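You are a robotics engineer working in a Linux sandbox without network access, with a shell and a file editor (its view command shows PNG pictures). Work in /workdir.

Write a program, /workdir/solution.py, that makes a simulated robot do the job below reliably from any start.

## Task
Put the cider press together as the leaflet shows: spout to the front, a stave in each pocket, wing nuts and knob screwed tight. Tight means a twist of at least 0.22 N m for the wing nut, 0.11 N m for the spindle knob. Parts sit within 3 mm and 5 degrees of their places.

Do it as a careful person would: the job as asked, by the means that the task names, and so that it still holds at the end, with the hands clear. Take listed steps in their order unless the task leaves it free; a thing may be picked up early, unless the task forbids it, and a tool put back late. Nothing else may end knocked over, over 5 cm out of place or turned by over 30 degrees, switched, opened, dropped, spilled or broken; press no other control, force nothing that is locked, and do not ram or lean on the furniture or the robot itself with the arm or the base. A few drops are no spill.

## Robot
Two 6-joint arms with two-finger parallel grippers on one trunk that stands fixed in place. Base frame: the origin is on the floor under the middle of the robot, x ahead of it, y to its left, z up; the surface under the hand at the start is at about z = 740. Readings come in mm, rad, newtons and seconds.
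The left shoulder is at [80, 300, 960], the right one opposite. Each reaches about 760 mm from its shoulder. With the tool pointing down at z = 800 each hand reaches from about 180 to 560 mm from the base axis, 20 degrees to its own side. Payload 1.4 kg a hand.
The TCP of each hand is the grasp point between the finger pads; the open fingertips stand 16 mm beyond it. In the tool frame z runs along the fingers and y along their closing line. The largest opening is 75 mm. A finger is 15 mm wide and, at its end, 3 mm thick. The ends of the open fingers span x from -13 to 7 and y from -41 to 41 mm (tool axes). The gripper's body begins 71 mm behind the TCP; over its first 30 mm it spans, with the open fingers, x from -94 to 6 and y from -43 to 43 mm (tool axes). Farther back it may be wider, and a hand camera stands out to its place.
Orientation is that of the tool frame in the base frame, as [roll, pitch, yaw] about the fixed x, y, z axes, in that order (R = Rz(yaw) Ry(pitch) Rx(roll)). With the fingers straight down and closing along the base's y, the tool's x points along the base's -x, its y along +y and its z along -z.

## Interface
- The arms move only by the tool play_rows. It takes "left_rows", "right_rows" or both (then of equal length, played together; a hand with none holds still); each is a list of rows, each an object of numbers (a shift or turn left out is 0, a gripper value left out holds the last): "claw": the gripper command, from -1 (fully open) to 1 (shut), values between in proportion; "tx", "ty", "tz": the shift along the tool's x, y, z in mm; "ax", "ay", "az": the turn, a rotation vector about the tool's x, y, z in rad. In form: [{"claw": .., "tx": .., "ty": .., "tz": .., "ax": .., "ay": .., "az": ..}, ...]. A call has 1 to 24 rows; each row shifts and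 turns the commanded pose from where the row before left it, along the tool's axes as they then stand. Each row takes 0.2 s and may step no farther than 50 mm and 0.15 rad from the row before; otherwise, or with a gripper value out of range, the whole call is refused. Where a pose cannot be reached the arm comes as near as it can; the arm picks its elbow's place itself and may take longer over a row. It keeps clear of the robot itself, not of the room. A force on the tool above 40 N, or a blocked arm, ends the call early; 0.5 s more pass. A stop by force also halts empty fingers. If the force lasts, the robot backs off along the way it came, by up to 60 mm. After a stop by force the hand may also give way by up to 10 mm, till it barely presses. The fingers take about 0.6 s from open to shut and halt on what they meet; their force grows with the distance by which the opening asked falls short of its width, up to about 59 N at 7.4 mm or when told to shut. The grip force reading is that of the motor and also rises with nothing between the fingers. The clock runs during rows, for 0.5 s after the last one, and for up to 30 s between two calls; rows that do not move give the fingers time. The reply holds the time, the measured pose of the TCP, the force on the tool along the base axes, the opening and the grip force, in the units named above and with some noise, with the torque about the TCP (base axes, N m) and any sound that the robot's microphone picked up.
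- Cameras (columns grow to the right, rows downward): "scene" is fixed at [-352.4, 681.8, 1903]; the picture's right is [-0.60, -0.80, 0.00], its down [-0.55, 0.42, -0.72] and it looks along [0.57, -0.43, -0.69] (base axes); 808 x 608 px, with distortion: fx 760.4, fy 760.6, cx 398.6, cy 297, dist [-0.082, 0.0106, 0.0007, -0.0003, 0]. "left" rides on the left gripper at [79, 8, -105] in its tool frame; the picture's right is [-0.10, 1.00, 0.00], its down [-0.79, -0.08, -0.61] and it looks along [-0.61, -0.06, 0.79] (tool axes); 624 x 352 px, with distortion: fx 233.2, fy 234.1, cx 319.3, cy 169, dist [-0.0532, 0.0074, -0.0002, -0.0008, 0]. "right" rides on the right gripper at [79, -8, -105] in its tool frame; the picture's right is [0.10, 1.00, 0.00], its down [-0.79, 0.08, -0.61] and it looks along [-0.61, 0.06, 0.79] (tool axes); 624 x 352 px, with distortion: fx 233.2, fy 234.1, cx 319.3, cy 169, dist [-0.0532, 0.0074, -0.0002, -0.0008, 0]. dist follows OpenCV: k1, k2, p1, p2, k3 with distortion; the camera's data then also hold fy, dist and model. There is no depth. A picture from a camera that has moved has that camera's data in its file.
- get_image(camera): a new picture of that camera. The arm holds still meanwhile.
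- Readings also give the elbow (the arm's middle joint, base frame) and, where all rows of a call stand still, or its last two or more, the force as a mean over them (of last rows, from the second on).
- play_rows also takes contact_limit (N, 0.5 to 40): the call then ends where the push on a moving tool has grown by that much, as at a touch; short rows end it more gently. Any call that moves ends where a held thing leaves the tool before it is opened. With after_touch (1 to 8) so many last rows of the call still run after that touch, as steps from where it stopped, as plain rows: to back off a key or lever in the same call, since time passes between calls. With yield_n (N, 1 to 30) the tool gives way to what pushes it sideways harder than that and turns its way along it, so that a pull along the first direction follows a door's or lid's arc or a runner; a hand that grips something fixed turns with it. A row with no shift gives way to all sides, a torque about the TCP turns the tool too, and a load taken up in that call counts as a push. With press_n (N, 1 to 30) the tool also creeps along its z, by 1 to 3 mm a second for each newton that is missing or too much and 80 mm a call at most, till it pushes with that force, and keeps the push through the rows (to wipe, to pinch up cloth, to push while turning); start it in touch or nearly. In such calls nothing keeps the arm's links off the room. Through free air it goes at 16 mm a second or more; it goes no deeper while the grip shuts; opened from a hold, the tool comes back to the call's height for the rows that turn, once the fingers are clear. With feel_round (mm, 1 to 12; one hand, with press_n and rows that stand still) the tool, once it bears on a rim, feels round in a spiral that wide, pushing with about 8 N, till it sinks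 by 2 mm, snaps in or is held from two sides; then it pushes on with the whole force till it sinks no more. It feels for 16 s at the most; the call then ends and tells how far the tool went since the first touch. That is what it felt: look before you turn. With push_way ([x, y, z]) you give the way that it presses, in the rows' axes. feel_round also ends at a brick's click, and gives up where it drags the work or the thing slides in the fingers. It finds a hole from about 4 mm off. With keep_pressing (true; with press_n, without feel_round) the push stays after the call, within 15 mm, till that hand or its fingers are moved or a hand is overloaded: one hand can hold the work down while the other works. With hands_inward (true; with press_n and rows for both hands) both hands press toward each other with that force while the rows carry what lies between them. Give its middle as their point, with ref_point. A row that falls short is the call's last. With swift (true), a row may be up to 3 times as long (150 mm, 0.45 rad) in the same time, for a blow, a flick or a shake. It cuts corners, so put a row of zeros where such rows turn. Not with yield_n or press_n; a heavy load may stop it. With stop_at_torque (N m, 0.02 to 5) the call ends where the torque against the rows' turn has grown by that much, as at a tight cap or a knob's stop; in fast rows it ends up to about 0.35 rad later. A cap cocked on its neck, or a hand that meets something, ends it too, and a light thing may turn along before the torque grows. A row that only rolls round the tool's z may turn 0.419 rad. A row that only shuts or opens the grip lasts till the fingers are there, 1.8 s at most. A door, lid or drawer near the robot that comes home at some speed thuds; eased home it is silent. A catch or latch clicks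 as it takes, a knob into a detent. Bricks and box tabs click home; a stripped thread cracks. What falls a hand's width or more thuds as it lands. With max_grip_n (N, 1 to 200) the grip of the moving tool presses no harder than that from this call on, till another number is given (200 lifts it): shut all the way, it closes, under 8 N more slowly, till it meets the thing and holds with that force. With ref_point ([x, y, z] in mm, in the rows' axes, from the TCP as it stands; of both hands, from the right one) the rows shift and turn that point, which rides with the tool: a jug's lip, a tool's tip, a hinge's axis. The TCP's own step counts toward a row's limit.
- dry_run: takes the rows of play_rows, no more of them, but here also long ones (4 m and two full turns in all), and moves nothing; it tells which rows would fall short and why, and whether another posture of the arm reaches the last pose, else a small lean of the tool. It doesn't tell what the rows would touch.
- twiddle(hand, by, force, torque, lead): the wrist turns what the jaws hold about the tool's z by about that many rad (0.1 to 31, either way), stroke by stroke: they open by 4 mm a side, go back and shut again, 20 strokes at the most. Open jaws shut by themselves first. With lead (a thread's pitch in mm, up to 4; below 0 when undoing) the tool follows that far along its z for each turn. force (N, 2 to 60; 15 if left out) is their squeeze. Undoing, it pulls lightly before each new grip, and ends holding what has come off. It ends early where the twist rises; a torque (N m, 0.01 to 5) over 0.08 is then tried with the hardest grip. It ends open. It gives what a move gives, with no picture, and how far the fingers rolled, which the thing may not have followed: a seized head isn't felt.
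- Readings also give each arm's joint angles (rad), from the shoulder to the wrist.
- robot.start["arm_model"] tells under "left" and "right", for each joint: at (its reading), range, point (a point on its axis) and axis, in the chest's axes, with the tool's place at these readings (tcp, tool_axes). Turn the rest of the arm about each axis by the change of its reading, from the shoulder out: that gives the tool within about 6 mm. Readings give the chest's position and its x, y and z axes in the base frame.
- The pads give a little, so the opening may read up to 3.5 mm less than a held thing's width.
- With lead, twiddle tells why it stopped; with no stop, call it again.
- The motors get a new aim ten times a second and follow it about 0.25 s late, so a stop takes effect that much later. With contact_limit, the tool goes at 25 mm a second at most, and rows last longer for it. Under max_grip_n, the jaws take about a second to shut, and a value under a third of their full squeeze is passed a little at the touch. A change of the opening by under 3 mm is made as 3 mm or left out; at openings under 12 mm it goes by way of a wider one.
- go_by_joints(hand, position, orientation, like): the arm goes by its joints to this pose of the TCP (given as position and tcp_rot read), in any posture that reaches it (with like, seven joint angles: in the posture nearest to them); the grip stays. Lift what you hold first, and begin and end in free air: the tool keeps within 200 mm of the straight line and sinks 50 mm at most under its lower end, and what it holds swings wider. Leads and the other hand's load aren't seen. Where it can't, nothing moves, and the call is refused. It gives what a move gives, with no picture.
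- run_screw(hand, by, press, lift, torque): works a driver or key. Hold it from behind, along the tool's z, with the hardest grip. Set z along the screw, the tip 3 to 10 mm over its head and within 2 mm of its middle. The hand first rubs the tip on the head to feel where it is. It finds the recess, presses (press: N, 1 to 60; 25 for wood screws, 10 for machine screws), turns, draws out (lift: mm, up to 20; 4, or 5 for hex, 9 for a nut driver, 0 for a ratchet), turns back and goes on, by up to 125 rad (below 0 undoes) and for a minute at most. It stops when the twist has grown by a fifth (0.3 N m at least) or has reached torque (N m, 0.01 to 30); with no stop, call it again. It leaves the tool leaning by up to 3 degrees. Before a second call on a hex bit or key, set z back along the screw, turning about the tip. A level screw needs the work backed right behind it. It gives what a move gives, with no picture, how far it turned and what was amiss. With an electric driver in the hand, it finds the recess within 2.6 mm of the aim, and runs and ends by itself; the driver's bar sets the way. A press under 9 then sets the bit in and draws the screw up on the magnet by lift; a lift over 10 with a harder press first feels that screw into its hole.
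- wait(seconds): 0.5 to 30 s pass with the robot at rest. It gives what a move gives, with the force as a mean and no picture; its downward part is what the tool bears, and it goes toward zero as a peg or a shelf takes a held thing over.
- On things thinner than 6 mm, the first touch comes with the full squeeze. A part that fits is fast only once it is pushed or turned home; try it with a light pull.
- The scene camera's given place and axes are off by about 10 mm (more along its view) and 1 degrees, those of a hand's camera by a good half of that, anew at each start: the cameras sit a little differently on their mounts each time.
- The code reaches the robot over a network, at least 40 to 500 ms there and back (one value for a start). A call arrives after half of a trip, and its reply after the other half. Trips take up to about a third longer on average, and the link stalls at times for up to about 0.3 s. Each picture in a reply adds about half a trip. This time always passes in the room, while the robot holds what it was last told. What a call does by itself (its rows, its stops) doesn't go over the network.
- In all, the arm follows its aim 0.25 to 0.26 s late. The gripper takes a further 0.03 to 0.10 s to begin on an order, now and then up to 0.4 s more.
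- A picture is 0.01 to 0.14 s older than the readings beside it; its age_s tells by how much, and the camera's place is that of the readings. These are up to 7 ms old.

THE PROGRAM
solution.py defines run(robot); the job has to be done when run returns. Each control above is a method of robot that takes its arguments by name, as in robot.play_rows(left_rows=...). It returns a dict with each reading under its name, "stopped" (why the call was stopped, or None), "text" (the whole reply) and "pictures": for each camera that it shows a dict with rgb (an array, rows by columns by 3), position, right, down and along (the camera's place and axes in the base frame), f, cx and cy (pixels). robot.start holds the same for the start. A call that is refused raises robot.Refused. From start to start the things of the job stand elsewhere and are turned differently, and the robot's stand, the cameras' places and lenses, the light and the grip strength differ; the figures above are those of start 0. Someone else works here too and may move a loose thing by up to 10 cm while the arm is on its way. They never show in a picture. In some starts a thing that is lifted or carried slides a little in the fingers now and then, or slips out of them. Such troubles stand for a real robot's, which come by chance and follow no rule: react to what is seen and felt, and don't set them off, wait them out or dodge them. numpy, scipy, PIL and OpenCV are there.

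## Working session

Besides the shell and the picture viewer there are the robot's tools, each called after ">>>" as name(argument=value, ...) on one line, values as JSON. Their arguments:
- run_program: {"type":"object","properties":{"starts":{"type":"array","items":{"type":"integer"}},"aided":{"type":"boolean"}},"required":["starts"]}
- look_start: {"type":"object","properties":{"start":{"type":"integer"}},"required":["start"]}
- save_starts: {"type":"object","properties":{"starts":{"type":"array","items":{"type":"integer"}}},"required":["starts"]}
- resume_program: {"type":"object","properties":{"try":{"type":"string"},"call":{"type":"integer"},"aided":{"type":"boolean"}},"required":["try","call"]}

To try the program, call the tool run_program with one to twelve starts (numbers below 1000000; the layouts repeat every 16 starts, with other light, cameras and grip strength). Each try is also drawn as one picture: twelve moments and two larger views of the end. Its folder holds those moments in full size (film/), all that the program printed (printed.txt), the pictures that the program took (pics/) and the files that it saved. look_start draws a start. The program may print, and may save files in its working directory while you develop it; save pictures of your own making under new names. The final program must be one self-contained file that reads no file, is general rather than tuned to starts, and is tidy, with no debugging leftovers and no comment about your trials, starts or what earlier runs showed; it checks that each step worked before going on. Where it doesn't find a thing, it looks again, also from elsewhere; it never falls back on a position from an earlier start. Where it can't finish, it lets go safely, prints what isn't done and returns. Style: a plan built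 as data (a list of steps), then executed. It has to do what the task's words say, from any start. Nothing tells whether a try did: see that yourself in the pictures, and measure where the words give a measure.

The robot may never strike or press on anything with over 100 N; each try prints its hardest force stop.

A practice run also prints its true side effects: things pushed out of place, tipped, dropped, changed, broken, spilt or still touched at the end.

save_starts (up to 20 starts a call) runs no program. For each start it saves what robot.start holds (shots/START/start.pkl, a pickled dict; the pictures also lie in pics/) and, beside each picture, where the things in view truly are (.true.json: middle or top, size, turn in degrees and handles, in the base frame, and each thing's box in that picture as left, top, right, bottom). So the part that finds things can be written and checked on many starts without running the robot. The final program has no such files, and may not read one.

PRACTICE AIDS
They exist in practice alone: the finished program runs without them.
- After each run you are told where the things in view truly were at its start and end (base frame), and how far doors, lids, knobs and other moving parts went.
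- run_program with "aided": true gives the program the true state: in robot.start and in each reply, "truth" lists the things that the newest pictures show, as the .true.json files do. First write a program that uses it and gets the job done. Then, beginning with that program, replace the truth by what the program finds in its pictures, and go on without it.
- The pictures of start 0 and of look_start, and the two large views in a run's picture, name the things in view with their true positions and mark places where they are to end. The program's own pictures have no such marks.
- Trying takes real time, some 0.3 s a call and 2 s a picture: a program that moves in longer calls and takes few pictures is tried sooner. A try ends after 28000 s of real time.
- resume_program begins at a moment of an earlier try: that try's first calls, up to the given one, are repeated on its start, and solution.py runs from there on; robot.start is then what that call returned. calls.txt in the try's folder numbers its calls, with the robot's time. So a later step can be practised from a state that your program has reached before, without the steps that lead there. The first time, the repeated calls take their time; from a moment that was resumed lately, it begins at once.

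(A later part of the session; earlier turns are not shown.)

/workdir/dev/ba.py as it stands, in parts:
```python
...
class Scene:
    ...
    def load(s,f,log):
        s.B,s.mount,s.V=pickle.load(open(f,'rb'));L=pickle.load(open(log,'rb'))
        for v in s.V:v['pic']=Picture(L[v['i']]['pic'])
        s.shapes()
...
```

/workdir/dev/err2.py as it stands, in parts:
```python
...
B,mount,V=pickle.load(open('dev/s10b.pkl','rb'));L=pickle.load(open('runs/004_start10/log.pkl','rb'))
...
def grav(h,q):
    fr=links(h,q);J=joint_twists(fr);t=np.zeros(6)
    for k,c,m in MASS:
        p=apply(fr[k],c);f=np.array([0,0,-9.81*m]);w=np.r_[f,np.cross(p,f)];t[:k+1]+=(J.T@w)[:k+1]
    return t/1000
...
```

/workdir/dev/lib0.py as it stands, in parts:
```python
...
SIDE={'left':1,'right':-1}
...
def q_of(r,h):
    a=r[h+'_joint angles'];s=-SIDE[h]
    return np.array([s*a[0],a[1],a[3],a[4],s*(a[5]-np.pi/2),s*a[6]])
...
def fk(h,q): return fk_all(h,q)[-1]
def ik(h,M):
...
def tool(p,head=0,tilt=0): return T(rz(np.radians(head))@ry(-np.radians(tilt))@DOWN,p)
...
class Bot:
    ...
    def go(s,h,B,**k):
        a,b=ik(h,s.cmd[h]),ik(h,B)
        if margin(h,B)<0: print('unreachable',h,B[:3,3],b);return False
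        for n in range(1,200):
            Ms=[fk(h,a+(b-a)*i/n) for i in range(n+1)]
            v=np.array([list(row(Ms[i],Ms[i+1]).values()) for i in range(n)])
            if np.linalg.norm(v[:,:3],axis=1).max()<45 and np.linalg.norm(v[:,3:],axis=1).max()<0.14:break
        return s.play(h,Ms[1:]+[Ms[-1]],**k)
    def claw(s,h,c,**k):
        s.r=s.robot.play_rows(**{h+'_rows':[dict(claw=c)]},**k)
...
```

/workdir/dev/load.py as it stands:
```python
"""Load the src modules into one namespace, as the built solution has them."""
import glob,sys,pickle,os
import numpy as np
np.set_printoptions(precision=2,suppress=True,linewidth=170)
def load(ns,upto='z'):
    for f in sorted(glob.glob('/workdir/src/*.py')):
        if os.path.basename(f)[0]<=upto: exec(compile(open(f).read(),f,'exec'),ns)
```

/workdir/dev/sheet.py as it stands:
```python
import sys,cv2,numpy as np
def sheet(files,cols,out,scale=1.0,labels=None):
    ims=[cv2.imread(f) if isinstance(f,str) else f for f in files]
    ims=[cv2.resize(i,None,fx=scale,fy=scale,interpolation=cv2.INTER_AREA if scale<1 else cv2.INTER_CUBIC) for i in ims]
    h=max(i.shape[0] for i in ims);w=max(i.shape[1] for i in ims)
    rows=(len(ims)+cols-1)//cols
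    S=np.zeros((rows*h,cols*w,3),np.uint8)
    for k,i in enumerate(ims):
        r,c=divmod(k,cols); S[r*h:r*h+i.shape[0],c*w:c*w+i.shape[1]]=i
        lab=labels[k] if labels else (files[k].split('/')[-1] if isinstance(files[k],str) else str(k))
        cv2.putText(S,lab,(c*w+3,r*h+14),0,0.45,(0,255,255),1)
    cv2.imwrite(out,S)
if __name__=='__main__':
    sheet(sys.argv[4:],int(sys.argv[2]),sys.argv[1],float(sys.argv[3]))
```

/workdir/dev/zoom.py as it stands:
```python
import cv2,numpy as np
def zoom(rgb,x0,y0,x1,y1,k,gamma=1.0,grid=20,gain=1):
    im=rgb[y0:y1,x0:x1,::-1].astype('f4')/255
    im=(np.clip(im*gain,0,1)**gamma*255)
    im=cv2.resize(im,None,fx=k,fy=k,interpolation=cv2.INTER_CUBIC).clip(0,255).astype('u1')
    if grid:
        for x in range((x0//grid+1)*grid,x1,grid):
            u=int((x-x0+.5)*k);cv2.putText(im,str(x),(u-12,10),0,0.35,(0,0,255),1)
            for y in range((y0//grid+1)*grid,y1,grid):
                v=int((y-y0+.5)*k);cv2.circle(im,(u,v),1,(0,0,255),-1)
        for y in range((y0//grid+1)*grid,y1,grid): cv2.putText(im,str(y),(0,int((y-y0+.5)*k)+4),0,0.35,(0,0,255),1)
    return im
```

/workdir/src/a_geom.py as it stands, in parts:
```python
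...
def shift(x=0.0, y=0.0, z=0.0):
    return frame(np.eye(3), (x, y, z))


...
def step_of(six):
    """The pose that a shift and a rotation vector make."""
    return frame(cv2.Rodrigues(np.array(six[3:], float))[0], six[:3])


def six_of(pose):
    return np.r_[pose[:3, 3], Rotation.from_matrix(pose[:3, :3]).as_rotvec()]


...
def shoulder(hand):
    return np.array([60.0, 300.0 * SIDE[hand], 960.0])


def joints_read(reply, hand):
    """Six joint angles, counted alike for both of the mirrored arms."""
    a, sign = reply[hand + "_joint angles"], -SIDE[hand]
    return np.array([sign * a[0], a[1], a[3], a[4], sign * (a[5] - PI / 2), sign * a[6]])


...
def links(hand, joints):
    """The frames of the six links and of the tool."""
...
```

```bash
cd /workdir; cat > dev/err3.py <<'E'
exec(open('/workdir/dev/err2.py').read().split('for h in HANDS')[0])
for h in HANDS:
    W=[v for v in V if v['hand']==h];prev=W[0]['q']
    for v in W:v['d']=np.sign(v['q']-prev);prev=v['q'];v['g']=grav(h,v['q'])
    W=[v for v in W if v['i'] not in(35,)]
    for use in ('ob','obg','obgt','obgtd','obgtdr'):
        def model(x,q,gq,dq):
            o,g,t,b,d,r=x.reshape(6,6);q=q+DEG*(o+g*gq+d*dq)
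            S=shift(*shoulder(h));return shift(*b[:3])@S@step_of(r*[0,0,0,DEG,DEG,DEG])@inv(S)@links(h,q)[-1]@step_of(t*[1,1,1,DEG,DEG,DEG])
        def res(x,full=False):
            out=np.array([six_of(inv(model(x,v['q'],v['g'],v['d']))@v['cam']@inv(mount[h]))/[1,1,1,DEG,DEG,DEG] for v in W])
            if full:return out
            w=np.concatenate([ (1/np.broadcast_to(s_,6) if c in use else np.full(6,1e3)) for c,s_ in zip('ogtbdr',(3,.5,(1,1,1,.3,.3,.3),15,.2,.5))])
            return np.r_[(out/[.5,.5,.3,.1,.1,.1]).ravel(),x*w]
        r=least_squares(res,np.zeros(36),loss='soft_l1');e=res(r.x,True)
        q0=joints_read(L[0]['r'],h);q0=np.array([0,.471,1.625,1.044,0,0])
        print(h,use,'rms',np.sqrt((e**2).mean(0)),'home err',model(r.x,q0,grav(h,q0),0)[:3,3]-links(h,q0)[-1][:3,3])
        for c,row in zip('ogtbdr',r.x.reshape(6,6)):
            if c in use and use in('obg','obgtd'):print('     ',c,row)
        if use=='obgt':
            for v,a in zip(W,e):print('   ',v['i'],a,v['d'].astype(int))
E
python dev/err3.py
```

```text
left ob rms [1.15 1.19 0.36 0.22 0.29 0.15] home err [-1.29  0.67 -0.13]
left obg rms [0.84 1.11 0.35 0.2  0.21 0.15] home err [-0.58  0.72 -0.06]
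      o [-0.47 -0.6   0.01  2.96 -1.22  0.06]
      g [ 0.    0.01  0.21  0.39 -0.3   0.  ]
      b [16.51 -0.23 -2.04  0.    0.    0.  ]
left obgt rms [0.77 1.1  0.37 0.2  0.2  0.15] home err [-0.56  0.67 -0.05]
    29 [-0.49  0.77 -0.04 -0.04  0.02 -0.17] [0 0 0 0 0 0]
    30 [-0.42 -0.19  0.12 -0.15 -0.19  0.09] [ 1  1 -1  1  1  1]
    31 [ 0.2   0.59  0.47  0.21 -0.01 -0.14] [-1 -1  1 -1 -1  1]
    32 [ 0.01 -0.43 -0.01  0.03 -0.14  0.14] [ 1 -1  1 -1 -1 -1]
    33 [-0.24  0.67 -0.16 -0.05  0.06  0.13] [ 1 -1  1 -1  1  1]
    34 [-0.37  0.23 -0.41 -0.03 -0.07  0.18] [-1 -1  1 -1 -1 -1]
    36 [ 0.1  -0.72  0.29  0.08  0.18  0.04] [ 1 -1  1 -1  1  1]
    37 [-0.06  0.61 -0.03  0.06  0.07 -0.02] [-1 -1 -1  1 -1 -1]
    38 [ 0.29 -0.21 -0.05 -0.04  0.02 -0.12] [ 1  1  1 -1  1  1]
    39 [ 0.23 -1.   -0.5  -0.01 -0.11 -0.11] [-1  1 -1  1 -1  1]
    40 [ 0.74 -2.97 -0.78  0.16 -0.08  0.07] [ 1 -1 -1  1 -1 -1]
    41 [-0.65 -0.78 -0.55  0.31 -0.01 -0.17] [-1 -1  1 -1 -1 -1]
    42 [-1.44 -0.69  0.04  0.17 -0.36 -0.09] [ 1  1 -1  1  1  1]
    43 [ 0.98  0.26  0.32  0.21  0.61 -0.01] [-1  1 -1  1 -1 -1]
    44 [-0.64  0.54 -0.34 -0.13 -0.2   0.11] [-1 -1  1 -1  1  1]
    45 [ 1.19  2.43  0.31 -0.47  0.2  -0.11] [-1 -1  1  1 -1 -1]
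    46 [ 2.02 -1.22  0.5  -0.3   0.17  0.44] [-1 -1  1 -1 -1 -1]
    47 [-0.09  0.76  0.51 -0.29  0.1  -0.01] [ 1  1 -1  1  1  1]
left obgtd rms [0.8  0.97 0.33 0.2  0.2  0.15] home err [-0.43  0.72 -0.1 ]
      o [-0.54 -0.37  0.05  2.88 -1.15 -0.02]
      g [ 0.    0.    0.2   0.48 -0.22  0.  ]
      t [-0.12 -0.16  0.25 -0.1  -0.06  0.01]
      b [16.36  0.58 -1.    0.    0.    0.  ]
      d [-0.07  0.01  0.03  0.08 -0.08 -0.04]
left obgtdr rms [0.51 1.03 0.32 0.09 0.18 0.12] home err [-0.46  0.55  0.11]
right ob rms [1.27 1.32 0.58 0.25 0.31 0.21] home err [-0.52  0.04 -1.54]
right obg rms [1.02 1.17 0.52 0.25 0.26 0.2 ] home err [-0.51  0.29 -1.57]
      o [-0.64 -0.34 -0.53 -0.18 -1.98  1.46]
      g [ 0.    0.02  0.14  0.22 -0.09  0.04]
      b [-0.91 -2.78 -2.1   0.    0.   -0.  ]
right obgt rms [0.88 1.16 0.54 0.24 0.22 0.2 ] home err [-0.61  0.46 -1.45]
    1 [-1.18  0.81 -0.2  -0.32 -0.23  0.07] [0 0 0 0 0 0]
    2 [-0.53  0.84  0.04 -0.2  -0.06 -0.01] [-1 -1  1 -1 -1 -1]
    3 [ 0.16 -0.36 -0.05 -0.15 -0.19  0.16] [ 1 -1  1 -1 -1 -1]
    4 [ 0.48  0.51 -0.46 -0.23  0.04  0.05] [-1  1 -1  1  1  1]
    5 [-0.61 -0.84 -0.34 -0.11 -0.14  0.27] [ 1 -1  1 -1 -1 -1]
    6 [-0.03 -0.04 -0.11 -0.09 -0.09  0.02] [ 1 -1 -1  1  1  1]
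    7 [-2.07  0.14 -0.   -0.26 -0.63 -0.02] [-1  1 -1  1 -1 -1]
    8 [-0.14  0.06 -0.19  0.06 -0.18  0.15] [ 1  1 -1  1  1 -1]
    9 [ 1.01 -0.29 -0.32  0.11  0.05  0.04] [-1  1 -1  1 -1  1]
    10 [ 0.49 -0.94 -0.15 -0.02 -0.05  0.02] [ 1  1 -1 -1  1 -1]
    11 [ 1.29 -1.38 -0.17  0.16  0.18  0.22] [ 1  1 -1  1 -1 -1]
    12 [ 0.19  0.2   0.06 -0.08  0.03 -0.04] [-1  1 -1  1  1  1]
    13 [-0.23 -1.82  0.19 -0.01 -0.11 -0.07] [ 1 -1  1 -1 -1 -1]
    14 [-0.99  0.85 -1.12 -0.16 -0.4   0.05] [-1  1 -1  1 -1 -1]
    15 [ 0.1  -0.23 -0.17 -0.09  0.    0.16] [ 1 -1  1 -1  1  1]
    17 [-0.64 -2.25  0.54  0.39 -0.03  0.17] [ 1 -1  1  1 -1  1]
    18 [ 1.04 -2.03  0.5   0.32  0.21  0.06] [ 1 -1  1 -1 -1 -1]
    19 [ 0.9  -0.24 -0.01  0.08  0.24 -0.18] [-1 -1  1 -1 -1 -1]
    20 [ 2.32 -0.19  0.67 -0.03  0.33  0.21] [ 1  1 -1  1  1 -1]
    21 [-0.19 -0.53  0.5   0.12 -0.15 -0.16] [-1  1 -1 -1  1  1]
    22 [ 0.45  2.29  0.1   0.21  0.17 -0.29] [ 1 -1 -1  1 -1 -1]
    23 [-0.58  0.29 -0.52  0.18  0.05 -0.4 ] [-1 -1  1 -1 -1  1]
    24 [-0.12  0.65  0.25 -0.11 -0.17 -0.58] [ 1  1  1 -1  1  1]
    25 [-1.02  1.14 -0.32  0.05  0.24 -0.25] [-1  1 -1  1 -1 -1]
    26 [ 0.25  0.67  1.27  0.45  0.32 -0.12] [ 1  1 -1  1  1  1]
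    27 [ 0.83 -0.15  1.55  0.74  0.11 -0.06] [ 1 -1  1 -1  1  1]
    28 [-0.32  3.14  0.64  0.    0.34 -0.14] [-1  1 -1  1 -1 -1]
right obgtd rms [0.84 1.04 0.55 0.23 0.23 0.19] home err [-0.35  0.45 -1.47]
      o [-0.65 -0.29 -0.49 -0.23 -2.15  1.44]
      g [0.   0.02 0.13 0.28 0.3  0.04]
      t [ 0.21  0.13  0.14  0.17 -0.11  0.  ]
      b [-0.59 -3.19 -1.43  0.    0.   -0.  ]
      d [-0.09 -0.02 -0.01  0.02 -0.03 -0.02]
right obgtdr rms [0.37 0.68 0.24 0.12 0.1  0.07] home err [-0.24  0.77 -0.78]
```

```bash
cd /workdir; cat > solution.py <<'E'
import sys
sys.path.insert(0,'/workdir/dev')
from lib0 import *
def run(robot):
    b=Bot(robot);log=[]
    def both(qs,n=1,tag='',hold=0):
        rows={}
        for h in SIDE:
            a=ik(h,b.cmd[h]);Ms=[fk(h,a+(qs[h]-a)*i/n) for i in range(n+1)];Ms+=[Ms[-1]]*hold
            rows[h+'_rows']=[row(A,B) for A,B in zip(Ms,Ms[1:])];b.cmd[h]=Ms[-1]
        b.r=robot.play_rows(**rows);rec(tag)
    def rec(tag): log.append(dict(tag=tag,r=b.r,cmd=dict(b.cmd)))
    for P,hd,t in (([380,300,850],0,10),([560,150,980],-20,50)):
        q0={h:ik(h,tool(np.array(P)*[1,SIDE[h],1],hd*SIDE[h],t)) for h in SIDE}
        both(q0,14,'go');x=0
        for d in [2,0,.2,.2]+[-.2]*8+[-2,0]+[.2]*8+[-.5]*3+[.5]*3+[-1,1,-2,2]:
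            x+=d;both({h:q0[h]+np.radians(x) for h in SIDE},2 if abs(d)>1.5 else 1,'d%.1f'%d)
        both({h:q0[h]-np.radians(2) for h in SIDE},10,'slow');both({h:q0[h]+np.radians(2) for h in SIDE},10,'slow');both({h:q0[h]+np.radians(2) for h in SIDE},10,'hold')
    b.go('right',tool([420,-450,850],0,20));b.claw('right',1)
    for z in (775,765,760,755,750,745,740,735,730,740,750,760,770,780):
        b.go('right',tool([420,-450,z],0,20));rec('z%d'%z)
    pickle.dump(log,open('log.pkl','wb'))
E
```

```text
(no output)
```

>>> run_program(starts=[10])

```text
start 10: the program ran to its end; ended at 106 s after 88 calls; force stops 0; side effects: none; picture: runs/008_start10/film.png
truly, at the start (base frame, mm): juice pan middle [365.0, -324.0, 752.0], turned -90.0 degrees; oak stave middle [314.0, 321.0, 796.0], turned -90.0 degrees; oak stave middle [314.0, 287.0, 796.0], turned -90.0 degrees; oak stave middle [314.0, 253.0, 796.0], turned -90.0 degrees; oak stave middle [314.0, 219.0, 796.0], turned -90.0 degrees; oak stave middle [313.0, 185.0, 796.0], turned -90.0 degrees; oak stave middle [380.0, 303.0, 796.0], turned -90.0 degrees; oak stave middle [380.0, 269.0, 796.0], turned -90.0 degrees; oak stave middle [380.0, 235.0, 796.0], turned -90.0 degrees; oak stave middle [380.0, 201.0, 796.0], turned -90.0 degrees; basket hoop middle [534.0, 262.0, 750.0], turned -96.0 degrees; pressing plate middle [549.0, 430.0, 790.0], turned 133.0 degrees; press yoke middle [673.0, 54.0, 791.0], turned 93.0 degrees; post washer middle [300.0, 6.0, 755.0], turned -74.0 degrees; post washer middle [314.0, -44.0, 755.0], turned -74.0 degrees; hand wheel middle [548.0, -225.0, 746.0], turned -107.0 degrees
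truly, at the end (base frame, mm): juice pan middle [365.0, -324.0, 752.0], turned -90.0 degrees; oak stave middle [314.0, 321.0, 796.0], turned -90.0 degrees; oak stave middle [314.0, 287.0, 796.0], turned -90.0 degrees; oak stave middle [314.0, 253.0, 796.0], turned -90.0 degrees; oak stave middle [314.0, 219.0, 796.0], turned -90.0 degrees; oak stave middle [313.0, 185.0, 796.0], turned -90.0 degrees; oak stave middle [380.0, 303.0, 796.0], turned -90.0 degrees; oak stave middle [379.0, 272.0, 796.0], turned -90.0 degrees; oak stave middle [380.0, 235.0, 796.0], turned -90.0 degrees; oak stave middle [380.0, 201.0, 796.0], turned -90.0 degrees; basket hoop middle [534.0, 262.0, 750.0], turned -96.0 degrees; pressing plate middle [549.0, 430.0, 790.0], turned 133.0 degrees; press yoke middle [673.0, 54.0, 791.0], turned 93.0 degrees; post washer middle [300.0, 6.0, 755.0], turned -74.0 degrees; post washer middle [314.0, -44.0, 755.0], turned -74.0 degrees; hand wheel middle [548.0, -225.0, 746.0], turned -107.0 degrees
```

```bash
cd /workdir; cat > dev/fr1.py <<'E'
import sys;sys.path.insert(0,'dev')
from lib0 import *
np.set_printoptions(precision=2,suppress=True,linewidth=200)
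L=pickle.load(open('runs/008_start10/log.pkl','rb'))
for k,e in enumerate(L):
    s=''
    for h in SIDE:
        s+=' '+str(np.degrees(ik(h,e['cmd'][h])-q_of(e['r'],h)))
    if e['tag'][0]=='z':print(e['tag'],np.degrees(ik('right',e['cmd']['right'])-q_of(e['r'],'right')),np.array(e['r']['right_position']),np.array(e['r']['right_wrist_force']),np.array(e['r']['right_ft_torque']))
    elif k<37 or k%2==0:print('%5s %.1f'%(e['tag'],e['r']['time_s']),s,np.array(e['r']['right_wrist_force']))
print(L[30]['r']['text'])
E
python dev/fr1.py
```

```text
   go 3.5  [ 0.29 -0.29  0.09  0.03  0.13 -0.11] [ 0.   -0.29  0.09 -0.2  -0.01  0.  ] [ 2.5 -0.7 -1.3]
 d2.0 4.7  [ 0.22  0.51 -0.2   0.2   0.12  0.11] [ 0.11  0.28 -0.2   0.14  0.21  0.11] [ 2.8 -0.2 -0.1]
 d0.0 5.6  [ 0.22  0.51 -0.2   0.2   0.12  0.11] [ 0.11  0.28 -0.32  0.31  0.1   0.11] [ 0.3 -0.2  1.5]
 d0.2 6.6  [ 0.19  0.31 -0.   -0.    0.09  0.08] [ 0.42  0.31 -0.4   0.34  0.3   0.31] [-2.  -0.4  0.3]
 d0.2 7.6  [ 0.22  0.28 -0.03  0.03  0.12  0.11] [ 0.22  0.28 -0.32  0.31  0.21  0.22] [-3.9 -1.3  0.7]
d-0.2 8.5  [ 0.08  0.02  0.17 -0.29 -0.02  0.02] [ 0.02 -0.09 -0.   -0.17  0.01  0.02] [-5.6  0.1 -0.4]
d-0.2 9.5  [ 0.22 -0.18  0.08 -0.37  0.01 -0.12] [-0.12 -0.12 -0.2   0.03 -0.19 -0.18] [ 0.1 -0.3 -0.6]
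d-0.2 10.4  [ 0.02 -0.09 -0.    0.11 -0.02  0.02] [-0.21  0.02 -0.52  0.4  -0.22 -0.32] [-3.8 -0.5  0. ]
d-0.2 11.3  [-0.   -0.41 -0.03 -0.2  -0.22  0.11] [-0.18 -0.18 -0.2  -0.09 -0.19 -0.41] [-0.2  0.5 -0.1]
d-0.2 12.3  [ 0.02 -0.32 -0.   -0.17 -0.19  0.08] [-0.09 -0.09 -0.34  0.23 -0.1   0.02] [ 0.2 -0.7  1.1]
d-0.2 13.2  [ 0.11 -0.12 -0.2   0.03 -0.22  0.11] [-0.29 -0.18 -0.31 -0.09 -0.42 -0.18] [-0.3  0.7 -0.7]
d-0.2 14.1  [ 0.03  0.02 -0.23  0.11 -0.19  0.03] [-0.09 -0.09 -0.34  0.   -0.21 -0.09] [-3.   0.3 -0.5]
d-0.2 15.1  [-0.12 -0.18 -0.03 -0.2  -0.22 -0.12] [-0.12 -0.12 -0.43  0.03 -0.13 -0.12] [-0.5  0.2 -0.4]
d-2.0 16.2  [-0.28 -0.17 -0.02 -0.37 -0.1  -0.23] [-0.23 -0.17 -0.31  0.09 -0.41 -0.11] [ 3.9 -0.1 -0.5]
 d0.0 17.1  [-0.23 -0.17 -0.02 -0.25 -0.1  -0.28] [-0.23 -0.17 -0.31  0.09 -0.41 -0.11] [ 0.3  0.5 -1.2]
 d0.2 18.1  [-0.03  0.03  0.01  0.01  0.1  -0.08] [-0.2   0.09 -0.34  0.41 -0.21  0.09] [ 0.3 -1.4 -0.2]
 d0.2 19.0  [ 0.    0.23 -0.02  0.21  0.01  0.12] [ 0.    0.23 -0.14  0.32 -0.12 -0.23] [ 3.4  0.4 -0.4]
 d0.2 19.9  [0.2  0.2  0.01 0.23 0.21 0.32] [-0.03  0.08 -0.11  0.23  0.19 -0.08] [-3.4  0.  -0.2]
 d0.2 20.8  [ 0.29  0.28 -0.14  0.43  0.18  0.52] [ 0.12  0.11 -0.02 -0.08  0.1   0.  ] [ 0.  -0.2  0.6]
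 d0.2 21.8  [ 0.09  0.2   0.06  0.   -0.02 -0.03] [0.2  0.31 0.   0.23 0.02 0.09] [ 3.   0.  -0.1]
 d0.2 22.7  [0.29 0.11 0.2  0.15 0.18 0.17] [ 0.    0.28 -0.2   0.32 -0.01  0.11] [ 3.1 -0.2  1.1]
 d0.2 23.9  [ 0.2   0.03  0.17 -0.28  0.1   0.2 ] [ 0.03  0.43 -0.34  0.23  0.02  0.2 ] [-5.4 -1.  -0.3]
 d0.2 24.8  [-0.    0.23  0.09  0.03  0.01  0.11] [ 0.23  0.4  -0.2   0.2   0.27  0.4 ] [-0.5 -0.7 -0.6]
d-0.5 25.7  [ 0.07 -0.22  0.1  -0.18  0.03 -0.1 ] [ 0.07 -0.1  -0.24 -0.07  0.12  0.01] [-0.7 -0.4 -1.1]
d-0.5 26.6  [ 0.09 -0.49  0.06 -0.17 -0.3  -0.2 ] [-0.2  -0.2  -0.34 -0.05 -0.21 -0.2 ] [ 0.9 -0.3  0. ]
d-0.5 27.6  [-0.13 -0.47 -0.04 -0.09 -0.29 -0.13] [-0.13 -0.3  -0.04 -0.27 -0.19  0.22] [ 0.   0.1 -0.5]
 d0.5 28.5  [0.09 0.08 0.01 0.23 0.1  0.2 ] [0.09 0.2  0.01 0.12 0.19 0.37] [ 2.7 -0.3 -0.7]
 d0.5 29.5  [0.07 0.13 0.16 0.05 0.31 0.3 ] [ 0.19  0.3  -0.01  0.22  0.12  0.07] [-2.1  0.8  0.6]
 d0.5 30.4  [-0.12  0.11 -0.14 -0.08 -0.1  -0.12] [ 0.23  0.28 -0.14  0.2   0.27  0.29] [ 1.  -1.2  0.2]
d-1.0 31.4  [-0.03 -0.09 -0.4   0.12 -0.07  0.09] [-0.31 -0.2  -0.22 -0.17 -0.33 -0.03] [-0.4  0.5 -3.3]
 d1.0 32.4  [ 0.29  0.28 -0.2   0.55  0.13  0.23] [-0.    0.4  -0.14  0.15  0.27 -0.  ] [ 0.9 -1.2  1.2]
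d-2.0 33.5  [ 0.   -0.11 -0.42  0.04 -0.21 -0.22] [ 0.   -0.11 -0.54  0.09 -0.18  0.  ] [ 3.8 -0.3  0. ]
 d2.0 34.6  [0.23 0.11 0.09 0.32 0.18 0.29] [ 0.29  0.4  -0.03 -0.08  0.27  0.11] [2.7 0.5 1.7]
 slow 37.4  [ 0.01 -0.4  -0.19  0.09 -0.1  -0.11] [-0.11  0.   -0.31 -0.19 -0.18 -0.22] [-0.8 -0.7 -1.7]
 slow 40.1  [0.11 0.11 0.2  0.14 0.12 0.28] [ 0.11  0.22 -0.15  0.03  0.1   0.28] [-2.   0.3 -0.4]
 hold 42.8  [0.11 0.11 0.2  0.14 0.12 0.28] [-0.01  0.22 -0.15  0.03  0.1   0.28] [-1.1  0.   1.4]
   go 46.4  [ 0.17  0.12 -0.28 -0.06  0.21  0.33] [ 0.23  0.35 -0.56 -0.01  0.08  0.07] [2.2 1.1 0.5]
 d0.0 48.4  [ 0.17  0.17  0.29 -0.07  0.2   0.21] [ 0.22  0.86 -0.97  0.39  0.3   0.3 ] [-0.5 -0.6 -0.2]
 d0.2 50.5  [ 0.05  0.06  0.29 -0.07 -0.08  0.09] [ 0.34  0.57 -0.8   0.39  0.3   0.29] [-6.3 -2.5 -2.3]
d-0.2 52.4  [-0.   -0.23  0.12 -0.3  -0.25 -0.31] [ 0.05  0.17 -0.28 -0.01  0.19 -0.05] [-1.7  0.1 -0.7]
d-0.2 54.2  [ 0.05 -0.46  0.12 -0.3  -0.08 -0.08] [-0.18 -0.17 -0.4   0.1  -0.04  0.07] [ 0.4  0.4 -1.3]
d-0.2 56.1  [-0.12 -0.23  0.01 -0.01 -0.08 -0.08] [-0.18 -0.17 -0.39 -0.01 -0.33 -0.22] [-4.1 -0.3 -1.1]
d-0.2 57.9  [-0.11 -0.34 -0.11 -0.18 -0.37 -0.36] [-0.06 -0.05 -0.51  0.34 -0.04 -0.1 ] [-1.1  0.  -0.6]
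 d0.0 60.0  [-0.05 -0.16 -0.39 -0.18 -0.19  0.05] [-0.17 -0.16 -0.22 -0.29 -0.21 -0.1 ] [1.5 1.2 0.9]
 d0.2 62.0  [ 0.18  0.12  0.18 -0.06  0.21  0.22] [-0.06  0.24 -0.1  -0.06  0.08  0.3 ] [ 2.3 -0.1  1. ]
 d0.2 63.8  [ 0.17  0.35  0.13 -0.18  0.21  0.33] [-0.    0.47 -0.1   0.11  0.19 -0.04] [1.5 0.  1.4]
 d0.2 65.8  [ 0.06  0.52 -0.39 -0.06 -0.08  0.1 ] [-0.    0.35 -0.39  0.34  0.08 -0.1 ] [-1.9 -1.  -1. ]
 d0.2 67.9  [ 0.06  0.52 -0.28  0.11  0.04  0.33] [-0.06  0.35 -0.39  0.34  0.08  0.3 ] [-6.4 -3.3 -1.4]
d-0.5 69.7  [ 0.09 -0.08 -0.48 -0.21  0.24 -0.1 ] [-0.2  -0.08 -0.3  -0.26 -0.24  0.16] [-2.3 -0.2 -2.1]
 d0.5 71.8  [ 0.26  0.44 -0.19  0.31  0.01  0.13] [ 0.03  0.44 -0.19  0.2  -0.01  0.16] [4.2 1.1 1.7]
 d0.5 73.7  [ 0.06  0.46 -0.16  0.39 -0.19  0.1 ] [-0.06  0.64 -0.11  0.22  0.08  0.07] [ 0.  -0.2  0.7]
 d1.0 75.6  [ 0.06  0.52 -0.28  0.39 -0.08  0.21] [ 0.05  0.52  0.12 -0.01  0.19  0.07] [2.5 0.3 1.7]
 d2.0 77.9  [ 0.06  0.46 -0.39  0.62  0.04  0.21] [ 0.05  0.75 -0.56  0.79  0.08  0.07] [-1.4 -0.5  0.4]
 slow 83.3  [ 0.17  0.57 -0.4   0.62  0.15  0.32] [ 0.11  0.23 -0.17  0.33  0.36  0.3 ] [ 0.5 -0.3  1.1]
z775 [ 0.07  0.4  -0.14  0.06  0.05 -0.08] [ 421.  -450.6  777.1] [ 1.  -1.2  0.1] [-0.02  0.    0.  ]
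z765 [-0.04  0.49 -0.38  0.26  0.05 -0.08] [ 419.9 -449.5  766.5] [ 0.2 -0.2  0.5] [ 0.02  0.02 -0.01]
z760 [ 0.07  0.33 -0.3   0.11  0.05 -0.08] [ 419.8 -450.3  761.4] [0.5 0.1 1. ] [ 0.01  0.04 -0.01]
z755 [-0.04  0.42 -0.19  0.15  0.05 -0.08] [ 420.4 -449.9  756.7] [ 1.6 -1.   0.4] [0.01 0.06 0.03]
z750 [ 0.07  1.08 -0.04 -0.67  0.16 -0.08] [ 420.1 -450.6  755.8] [-1.7  0.4  3.9] [-0.01  0.   -0.01]
z745 [-0.04  1.76  0.09 -1.48  0.05 -0.08] [ 420.4 -450.   756.1] [ 1.  -1.3  6. ] [0.07 0.08 0.03]
z740 [ 0.07  2.46  0.19 -2.39  0.05 -0.08] [ 420.5 -450.2  755.4] [-4.2  2.5 10.8] [-0.04  0.01  0.05]
z735 [ 0.07  3.28  0.28 -3.3   0.05 -0.08] [ 420.6 -449.9  755.1] [-3.1  1.5 13.9] [0.04 0.09 0.03]
z730 [ 0.07  4.05  0.34 -4.07  0.16 -0.08] [ 420.3 -450.1  754.6] [-6.8  1.3 17.1] [-0.02  0.05  0.09]
z740 [ 0.07  2.46  0.25 -2.51  0.16 -0.08] [ 420.4 -450.   755.3] [-2.8  0.  10.5] [0.06 0.11 0.03]
z750 [ 0.07  0.97  0.02 -0.79  0.16 -0.08] [ 420.4 -450.   756.1] [0.1 0.  4.1] [0.   0.08 0.06]
z760 [-0.04 -0.3  -0.36  0.51  0.16 -0.08] [ 418.6 -449.1  757.1] [ 2.3 -0.7 -0.9] [-0.01 -0.02  0.01]
z770 [-0.04 -0.36 -0.59  0.7   0.16 -0.08] [ 418.  -448.5  765.9] [-0.8 -1.2  0.2] [ 0.02  0.04 -0.01]
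z780 [-0.04 -0.32 -0.57  0.74  0.05 -0.14] [ 418.3 -448.5  776. ] [-0.4 -0.1 -2.1] [-0.01  0.01  0.02]
time_s: 32.4
left_position: [376.4, 299.6, 847.2]
left_tcp_rot: [-3.136, 0.166, 3.138]
left_wrist_force: [-2.7, -0.5, 0.8]
left_ft_torque: [0.01, -0.01, 0.02]
left_grip_width: 75.0
left_grasp_force: 0.1
left_joint angles: [-0.002, 0.304, 0.0, 2.005, 0.668, 1.566, -0.003]
left_elbow: [159.2, 300.1, 1211.8]
right_position: [375.7, -297.9, 848.3]
right_tcp_rot: [-3.14, 0.162, 3.142]
right_wrist_force: [0.9, -1.2, 1.2]
right_ft_torque: [0.0, 0.07, 0.04]
right_grip_width: 75.0
right_grasp_force: 0.0
right_joint angles: [0.007, 0.302, 0.0, 2.004, 0.675, 1.573, 0.007]
right_elbow: [158.0, -298.9, 1211.9]
left joints allow a turn about the tool's z of: [2.094, -2.094]
right joints allow a turn about the tool's z of: [2.094, -2.094]
chest position: [0.0, -0.1, 960.0]
chest axes: [[1.0, 0.0, 0.0], [0.0, 1.0, 0.0], [0.0, 0.0, 1.0]]
```

```bash
cd /workdir; sed -i "s/q_of(e\['r'\],h)/ik(h,pose(e['r'],h))/; s/q_of(e\['r'\],'right')/ik('right',pose(e['r'],'right'))/; s/^print(L.30.*//" dev/fr1.py; python dev/fr1.py | cut -c1-125 | awk 'NR<38 || NR>55'; sed -i "s/for v in W:v\['d'\]/for v in W:v['q']=joints_for(h,tool_read(L[v['i']]['r'],h))\n    for v in W:v['d']/; s/if use=='obgt':/if 0:/; s/('ob','obg','obgt','obgtd','obgtdr')/('obg','obgr','obgtr','obgtdr')/; s/use in('obg','obgtd')/use in('obgtdr',)/" dev/err3.py; python dev/err3.py
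```

```text
   go 3.5  [ 0.28 -0.22 -0.02  0.03  0.08 -0.04] [-0.06 -0.31  0.06 -0.06  0.02 -0.03] [ 2.5 -0.7 -1.3]
 d2.0 4.7  [ 0.17  0.52 -0.29  0.24  0.04  0.08] [ 0.04  0.3  -0.23  0.16  0.16  0.08] [ 2.8 -0.2 -0.1]
 d0.0 5.6  [ 0.17  0.52 -0.29  0.24  0.04  0.08] [ 0.04  0.28 -0.34  0.29  0.16  0.08] [ 0.3 -0.2  1.5]
 d0.2 6.6  [ 0.17  0.33 -0.11  0.03  0.09  0.15] [ 0.33  0.27 -0.35  0.33  0.26  0.24] [-2.  -0.4  0.3]
 d0.2 7.6  [ 0.23  0.29  0.03 -0.01  0.06  0.08] [ 0.24  0.28 -0.25  0.3   0.19  0.28] [-3.9 -1.3  0.7]
d-0.2 8.5  [ 0.05 -0.03  0.11 -0.23 -0.02 -0.04] [ 0.01 -0.08  0.02 -0.22 -0.02 -0.08] [-5.6  0.1 -0.4]
d-0.2 9.5  [ 0.13 -0.13  0.05 -0.38 -0.05 -0.07] [-0.12 -0.06 -0.25  0.   -0.25 -0.32] [ 0.1 -0.3 -0.6]
d-0.2 10.4  [ 0.06 -0.16  0.05  0.04  0.07 -0.02] [-0.15  0.03 -0.47  0.42 -0.17 -0.24] [-3.8 -0.5  0. ]
d-0.2 11.3  [-0.04 -0.34 -0.06 -0.15 -0.22  0.06] [-0.14 -0.21 -0.17 -0.06 -0.14 -0.34] [-0.2  0.5 -0.1]
d-0.2 12.3  [ 0.08 -0.31 -0.   -0.25 -0.13  0.06] [-0.04 -0.1  -0.31  0.2  -0.04 -0.07] [ 0.2 -0.7  1.1]
d-0.2 13.2  [ 0.09 -0.16 -0.16 -0.02 -0.21  0.12] [-0.27 -0.18 -0.32 -0.04 -0.35 -0.17] [-0.3  0.7 -0.7]
d-0.2 14.1  [-0.04  0.04 -0.2   0.12 -0.19 -0.  ] [-0.15 -0.14 -0.28 -0.01 -0.19 -0.11] [-3.   0.3 -0.5]
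d-0.2 15.1  [-0.08 -0.22 -0.05 -0.12 -0.2  -0.04] [-0.11 -0.08 -0.46  0.15 -0.09 -0.08] [-0.5  0.2 -0.4]
d-2.0 16.2  [-0.27 -0.17 -0.05 -0.27 -0.08 -0.21] [-0.17 -0.23 -0.21 -0.   -0.34 -0.11] [ 3.9 -0.1 -0.5]
 d0.0 17.1  [-0.22 -0.17 -0.   -0.32 -0.08 -0.21] [-0.21 -0.25 -0.23  0.04 -0.32 -0.04] [ 0.3  0.5 -1.2]
 d0.2 18.1  [-0.02  0.13 -0.14  0.11  0.12 -0.01] [-0.2   0.06 -0.26  0.36 -0.25  0.09] [ 0.3 -1.4 -0.2]
 d0.2 19.0  [-0.01  0.27 -0.07  0.11  0.    0.06] [-0.    0.15 -0.01  0.23 -0.06 -0.22] [ 3.4  0.4 -0.4]
 d0.2 19.9  [0.14 0.14 0.06 0.2  0.18 0.21] [ 0.03  0.18 -0.15  0.25  0.26  0.05] [-3.4  0.  -0.2]
 d0.2 20.8  [ 0.24  0.33 -0.2   0.46  0.21  0.43] [ 0.08  0.14 -0.03 -0.08  0.05 -0.02] [ 0.  -0.2  0.6]
 d0.2 21.8  [ 0.12  0.14  0.16 -0.01 -0.07  0.03] [ 0.2   0.35 -0.07  0.24  0.06  0.1 ] [ 3.   0.  -0.1]
 d0.2 22.7  [0.31 0.16 0.12 0.15 0.25 0.22] [-0.05  0.33 -0.17  0.26 -0.03  0.04] [ 3.1 -0.2  1.1]
 d0.2 23.9  [ 0.24  0.02  0.18 -0.2   0.12  0.27] [-0.03  0.46 -0.42  0.29 -0.01  0.17] [-5.4 -1.  -0.3]
 d0.2 24.8  [ 0.01  0.31 -0.04  0.03  0.03  0.11] [ 0.19  0.41 -0.21  0.23  0.31  0.39] [-0.5 -0.7 -0.6]
d-0.5 25.7  [ 0.03 -0.14  0.06 -0.25 -0.   -0.06] [ 0.11 -0.05 -0.35  0.01  0.13  0.02] [-0.7 -0.4 -1.1]
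d-0.5 26.6  [ 0.03 -0.53  0.14 -0.24 -0.25 -0.18] [-0.18 -0.26 -0.2  -0.18 -0.2  -0.22] [ 0.9 -0.3  0. ]
d-0.5 27.6  [-0.15 -0.41 -0.14 -0.04 -0.33 -0.14] [-0.06 -0.31  0.03 -0.38 -0.21  0.17] [ 0.   0.1 -0.5]
 d0.5 28.5  [ 0.14 -0.04  0.08  0.13  0.18  0.21] [ 0.15  0.16 -0.07  0.18  0.23  0.45] [ 2.7 -0.3 -0.7]
 d0.5 29.5  [0.01 0.1  0.2  0.   0.22 0.21] [0.17 0.29 0.02 0.17 0.02 0.08] [-2.1  0.8  0.6]
 d0.5 30.4  [-0.08  0.1  -0.07 -0.13 -0.06 -0.16] [0.25 0.28 0.   0.08 0.28 0.23] [ 1.  -1.2  0.2]
d-1.0 31.4  [ 0.   -0.15 -0.45  0.08 -0.14  0.08] [-0.29 -0.17 -0.24 -0.11 -0.27  0.02] [-0.4  0.5 -3.3]
 d1.0 32.4  [ 0.32  0.4  -0.33  0.64  0.03  0.12] [-0.01  0.46 -0.13  0.15  0.25  0.02] [ 0.9 -1.2  1.2]
d-2.0 33.5  [-0.04 -0.   -0.44  0.05 -0.23 -0.17] [-0.04 -0.08 -0.55  0.12 -0.18  0.  ] [ 3.8 -0.3  0. ]
 d2.0 34.6  [0.17 0.12 0.07 0.29 0.17 0.27] [ 0.26  0.38 -0.01 -0.07  0.31  0.05] [2.7 0.5 1.7]
 slow 37.4  [-0.03 -0.34 -0.24  0.12 -0.09 -0.19] [-0.1  -0.   -0.31 -0.15 -0.19 -0.14] [-0.8 -0.7 -1.7]
 slow 40.1  [0.14 0.18 0.18 0.11 0.05 0.24] [ 0.07  0.2  -0.06 -0.07  0.07  0.28] [-2.   0.3 -0.4]
 hold 42.8  [0.14 0.18 0.18 0.11 0.05 0.24] [-0.04  0.19 -0.07 -0.05  0.07  0.28] [-1.1  0.   1.4]
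   go 46.4  [ 0.21  0.15 -0.26 -0.03  0.32  0.33] [ 0.28  0.36 -0.55 -0.02  0.07  0.06] [2.2 1.1 0.5]
z765 [ 0.01  0.44 -0.4   0.26  0.16 -0.  ] [ 419.9 -449.5  766.5] [ 0.2 -0.2  0.5] [ 0.02  0.02 -0.01]
z760 [ 0.08  0.35 -0.25  0.12  0.05 -0.04] [ 419.8 -450.3  761.4] [0.5 0.1 1. ] [ 0.01  0.04 -0.01]
z755 [ 0.03  0.35 -0.15  0.05  0.16  0.03] [ 420.4 -449.9  756.7] [ 1.6 -1.   0.4] [0.01 0.06 0.03]
z750 [ 0.14  0.99 -0.04 -0.71  0.15  0.01] [ 420.1 -450.6  755.8] [-1.7  0.4  3.9] [-0.01  0.   -0.01]
z745 [ 0.04  1.82  0.11 -1.7   0.16  0.04] [ 420.4 -450.   756.1] [ 1.  -1.3  6. ] [0.07 0.08 0.03]
z740 [ 0.06  2.5   0.24 -2.48  0.13 -0.07] [ 420.5 -450.2  755.4] [-4.2  2.5 10.8] [-0.04  0.01  0.05]
z735 [ 0.02  3.28  0.31 -3.34  0.15  0.01] [ 420.6 -449.9  755.1] [-3.1  1.5 13.9] [0.04 0.09 0.03]
z730 [ 0.06  4.06  0.29 -4.1   0.13 -0.07] [ 420.3 -450.1  754.6] [-6.8  1.3 17.1] [-0.02  0.05  0.09]
z740 [ 0.03  2.48  0.25 -2.53  0.1  -0.09] [ 420.4 -450.   755.3] [-2.8  0.  10.5] [0.06 0.11 0.03]
z750 [ 0.03  1.    0.04 -0.84  0.1  -0.09] [ 420.4 -450.   756.1] [0.1 0.  4.1] [0.   0.08 0.06]
z760 [ 0.02 -0.29 -0.35  0.46  0.12 -0.04] [ 418.6 -449.1  757.1] [ 2.3 -0.7 -0.9] [-0.01 -0.02  0.01]
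z770 [-0.04 -0.35 -0.59  0.72  0.08 -0.09] [ 418.  -448.5  765.9] [-0.8 -1.2  0.2] [ 0.02  0.04 -0.01]
z780 [-0.05 -0.32 -0.6   0.76  0.1  -0.11] [ 418.3 -448.5  776. ] [-0.4 -0.1 -2.1] [-0.01  0.01  0.02]
left obg rms [0.76 1.02 0.35 0.2  0.19 0.15] home err [-0.65  0.8  -0.16]
left obgr rms [0.53 1.01 0.33 0.09 0.17 0.12] home err [-0.65  0.76 -0.02]
left obgtr rms [0.47 1.02 0.34 0.08 0.15 0.12] home err [-0.6   0.71 -0.02]
left obgtdr rms [0.47 0.88 0.32 0.08 0.15 0.1 ] home err [-0.5   0.58  0.  ]
      o [-0.58 -0.12  0.27  3.56 -0.98 -0.07]
      g [-0.    0.03  0.05  0.51  0.3   0.01]
      t [-0.11 -0.14 -0.37 -0.13 -0.03  0.01]
      b [16.16  1.19 -5.22 -0.    0.   -0.  ]
      d [-0.09  0.01 -0.    0.02 -0.05 -0.05]
      r [-0.    0.   -0.    0.07 -0.73 -0.02]
right obg rms [1.03 1.14 0.58 0.25 0.26 0.2 ] home err [-0.41  0.35 -1.53]
right obgr rms [0.6  0.77 0.24 0.15 0.19 0.1 ] home err [-0.22  0.82 -0.84]
right obgtr rms [0.51 0.78 0.17 0.11 0.13 0.11] home err [-0.42  0.87 -0.74]
right obgtdr rms [0.37 0.58 0.19 0.11 0.1  0.06] home err [-0.25  0.83 -0.74]
      o [-0.64  0.57 -0.08  0.07 -2.49  1.52]
      g [ 0.    0.04 -0.01  0.41  0.7   0.01]
      t [ 0.14  0.05  0.51  0.15 -0.2   0.01]
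      b [-0.94 -3.45 -2.54 -0.    0.    0.  ]
      d [-0.1  -0.02 -0.01 -0.01 -0.06 -0.01]
      r [ 0.    0.   -0.   -0.25 -1.13 -0.02]
```

```bash
cd /workdir
cat > dev/t2.py <<'E'
exec(open('/workdir/dev/ba.py').read())
for s in range(56):
    st=pickle.load(open(f'shots/{s}/start.pkl','rb'));p=st['pictures']['scene']
    t=json.load(open(f'shots/{s}/pics/000_scene.true.json'))['things']
    if s<32:print(s,np.array(p['position']).round(),round(p['f']),p['rgb'].shape,np.array(st['left_position']).round(),np.array(st['right_position']).round(),[x['foot_top_z'][0] for x in t if x['name']=='juice pan'])
sheet([f'shots/{s}/pics/000_scene.png' for s in (1,2,4,5,6,13)],3,'view/a.png',.8,[str(s) for s in (1,2,4,5,6,13)])
E
python dev/t2.py
```

```text
0 [-352.  682. 1903.] 760 (608, 808, 3) [398. 300. 884.] [ 396. -300.  884.] [740.0]
1 [ -59. -627. 1662.] 590 (608, 808, 3) [396. 302. 888.] [ 398. -302.  883.] [740.0]
2 [   3. -539. 1700.] 604 (608, 808, 3) [395. 301. 889.] [ 399. -300.  884.] [740.0]
3 [-154.  759. 1929.] 760 (608, 808, 3) [398. 300. 883.] [ 395. -301.  883.] [740.0]
4 [ 120. -549. 1797.] 596 (608, 808, 3) [397. 300. 884.] [ 400. -300.  883.] [740.0]
5 [ 200. -479. 1766.] 567 (608, 808, 3) [265. 591. 883.] [ 395. -302.  883.] [740.0]
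6 [-127.  744. 2012.] 760 (608, 808, 3) [398. 301. 884.] [ 398. -300.  884.] [740.0]
7 [  56. -523. 1726.] 569 (608, 808, 3) [214. 615. 886.] [ 399. -302.  882.] [740.0]
8 [-122. -583. 2012.] 760 (608, 808, 3) [398. 299. 883.] [ 397. -301.  883.] [740.0]
9 [-289. -670. 1964.] 760 (608, 808, 3) [398. 300. 883.] [ 399. -301.  883.] [740.0]
10 [-215.  777. 1938.] 760 (608, 808, 3) [400. 298. 883.] [ 398. -301.  883.] [740.0]
11 [ 138. -570. 1769.] 613 (608, 808, 3) [394. 299. 889.] [ 395. -301.  883.] [740.0]
12 [  13. -483. 1702.] 590 (608, 808, 3) [278. 581. 885.] [ 396. -298.  883.] [740.0]
13 [ 202.   94. 1952.] 708 (608, 808, 3) [292. 574. 880.] [ 397. -300.  883.] [740.0]
14 [-284.  945. 1856.] 760 (608, 808, 3) [199. 621. 888.] [ 398. -299.  885.] [740.0]
15 [-194. 1166. 2152.] 760 (608, 808, 3) [399. 300. 884.] [ 398. -299.  883.] [740.0]
16 [-430.  722. 1804.] 760 (608, 808, 3) [398. 300. 883.] [ 396. -300.  884.] [740.0]
17 [-104. -640. 2097.] 760 (608, 808, 3) [397. 300. 888.] [ 398. -302.  883.] [740.0]
18 [-315.  751. 1924.] 760 (608, 808, 3) [395. 299. 890.] [ 399. -302.  883.] [740.0]
19 [ -84. -649. 2070.] 760 (608, 808, 3) [398. 301. 883.] [ 395. -301.  883.] [740.0]
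20 [ 254. -197. 1974.] 649 (608, 808, 3) [397. 301. 883.] [ 400. -300.  883.] [740.0]
21 [ 178.  767. 1651.] 520 (608, 808, 3) [265. 591. 883.] [ 395. -300.  884.] [740.0]
22 [-152.  999. 1777.] 760 (608, 808, 3) [398. 303. 884.] [ 398. -300.  883.] [740.0]
23 [   9. -348. 1831.] 612 (608, 808, 3) [214. 615. 886.] [ 399. -302.  883.] [740.0]
24 [ 161. -414. 1804.] 608 (608, 808, 3) [398. 301. 884.] [ 398. -300.  884.] [740.0]
25 [-334. 1308. 1916.] 760 (608, 808, 3) [398. 300. 884.] [ 398. -300.  883.] [740.0]
26 [-325. 1115. 2160.] 760 (608, 808, 3) [400. 300. 883.] [ 398. -301.  883.] [740.0]
27 [-499.  711. 1732.] 760 (608, 808, 3) [395. 300. 891.] [ 395. -302.  884.] [740.0]
28 [ 109.  122. 1918.] 684 (608, 808, 3) [278. 581. 885.] [ 396. -300.  884.] [740.0]
29 [ 148. -550. 1721.] 578 (608, 808, 3) [290. 573. 882.] [ 397. -301.  884.] [740.0]
30 [  86. -402. 1797.] 723 (608, 808, 3) [199. 621. 888.] [ 398. -302.  883.] [740.0]
31 [ 187. -307. 1926.] 614 (608, 808, 3) [399. 300. 884.] [ 398. -300.  883.] [740.0]
```

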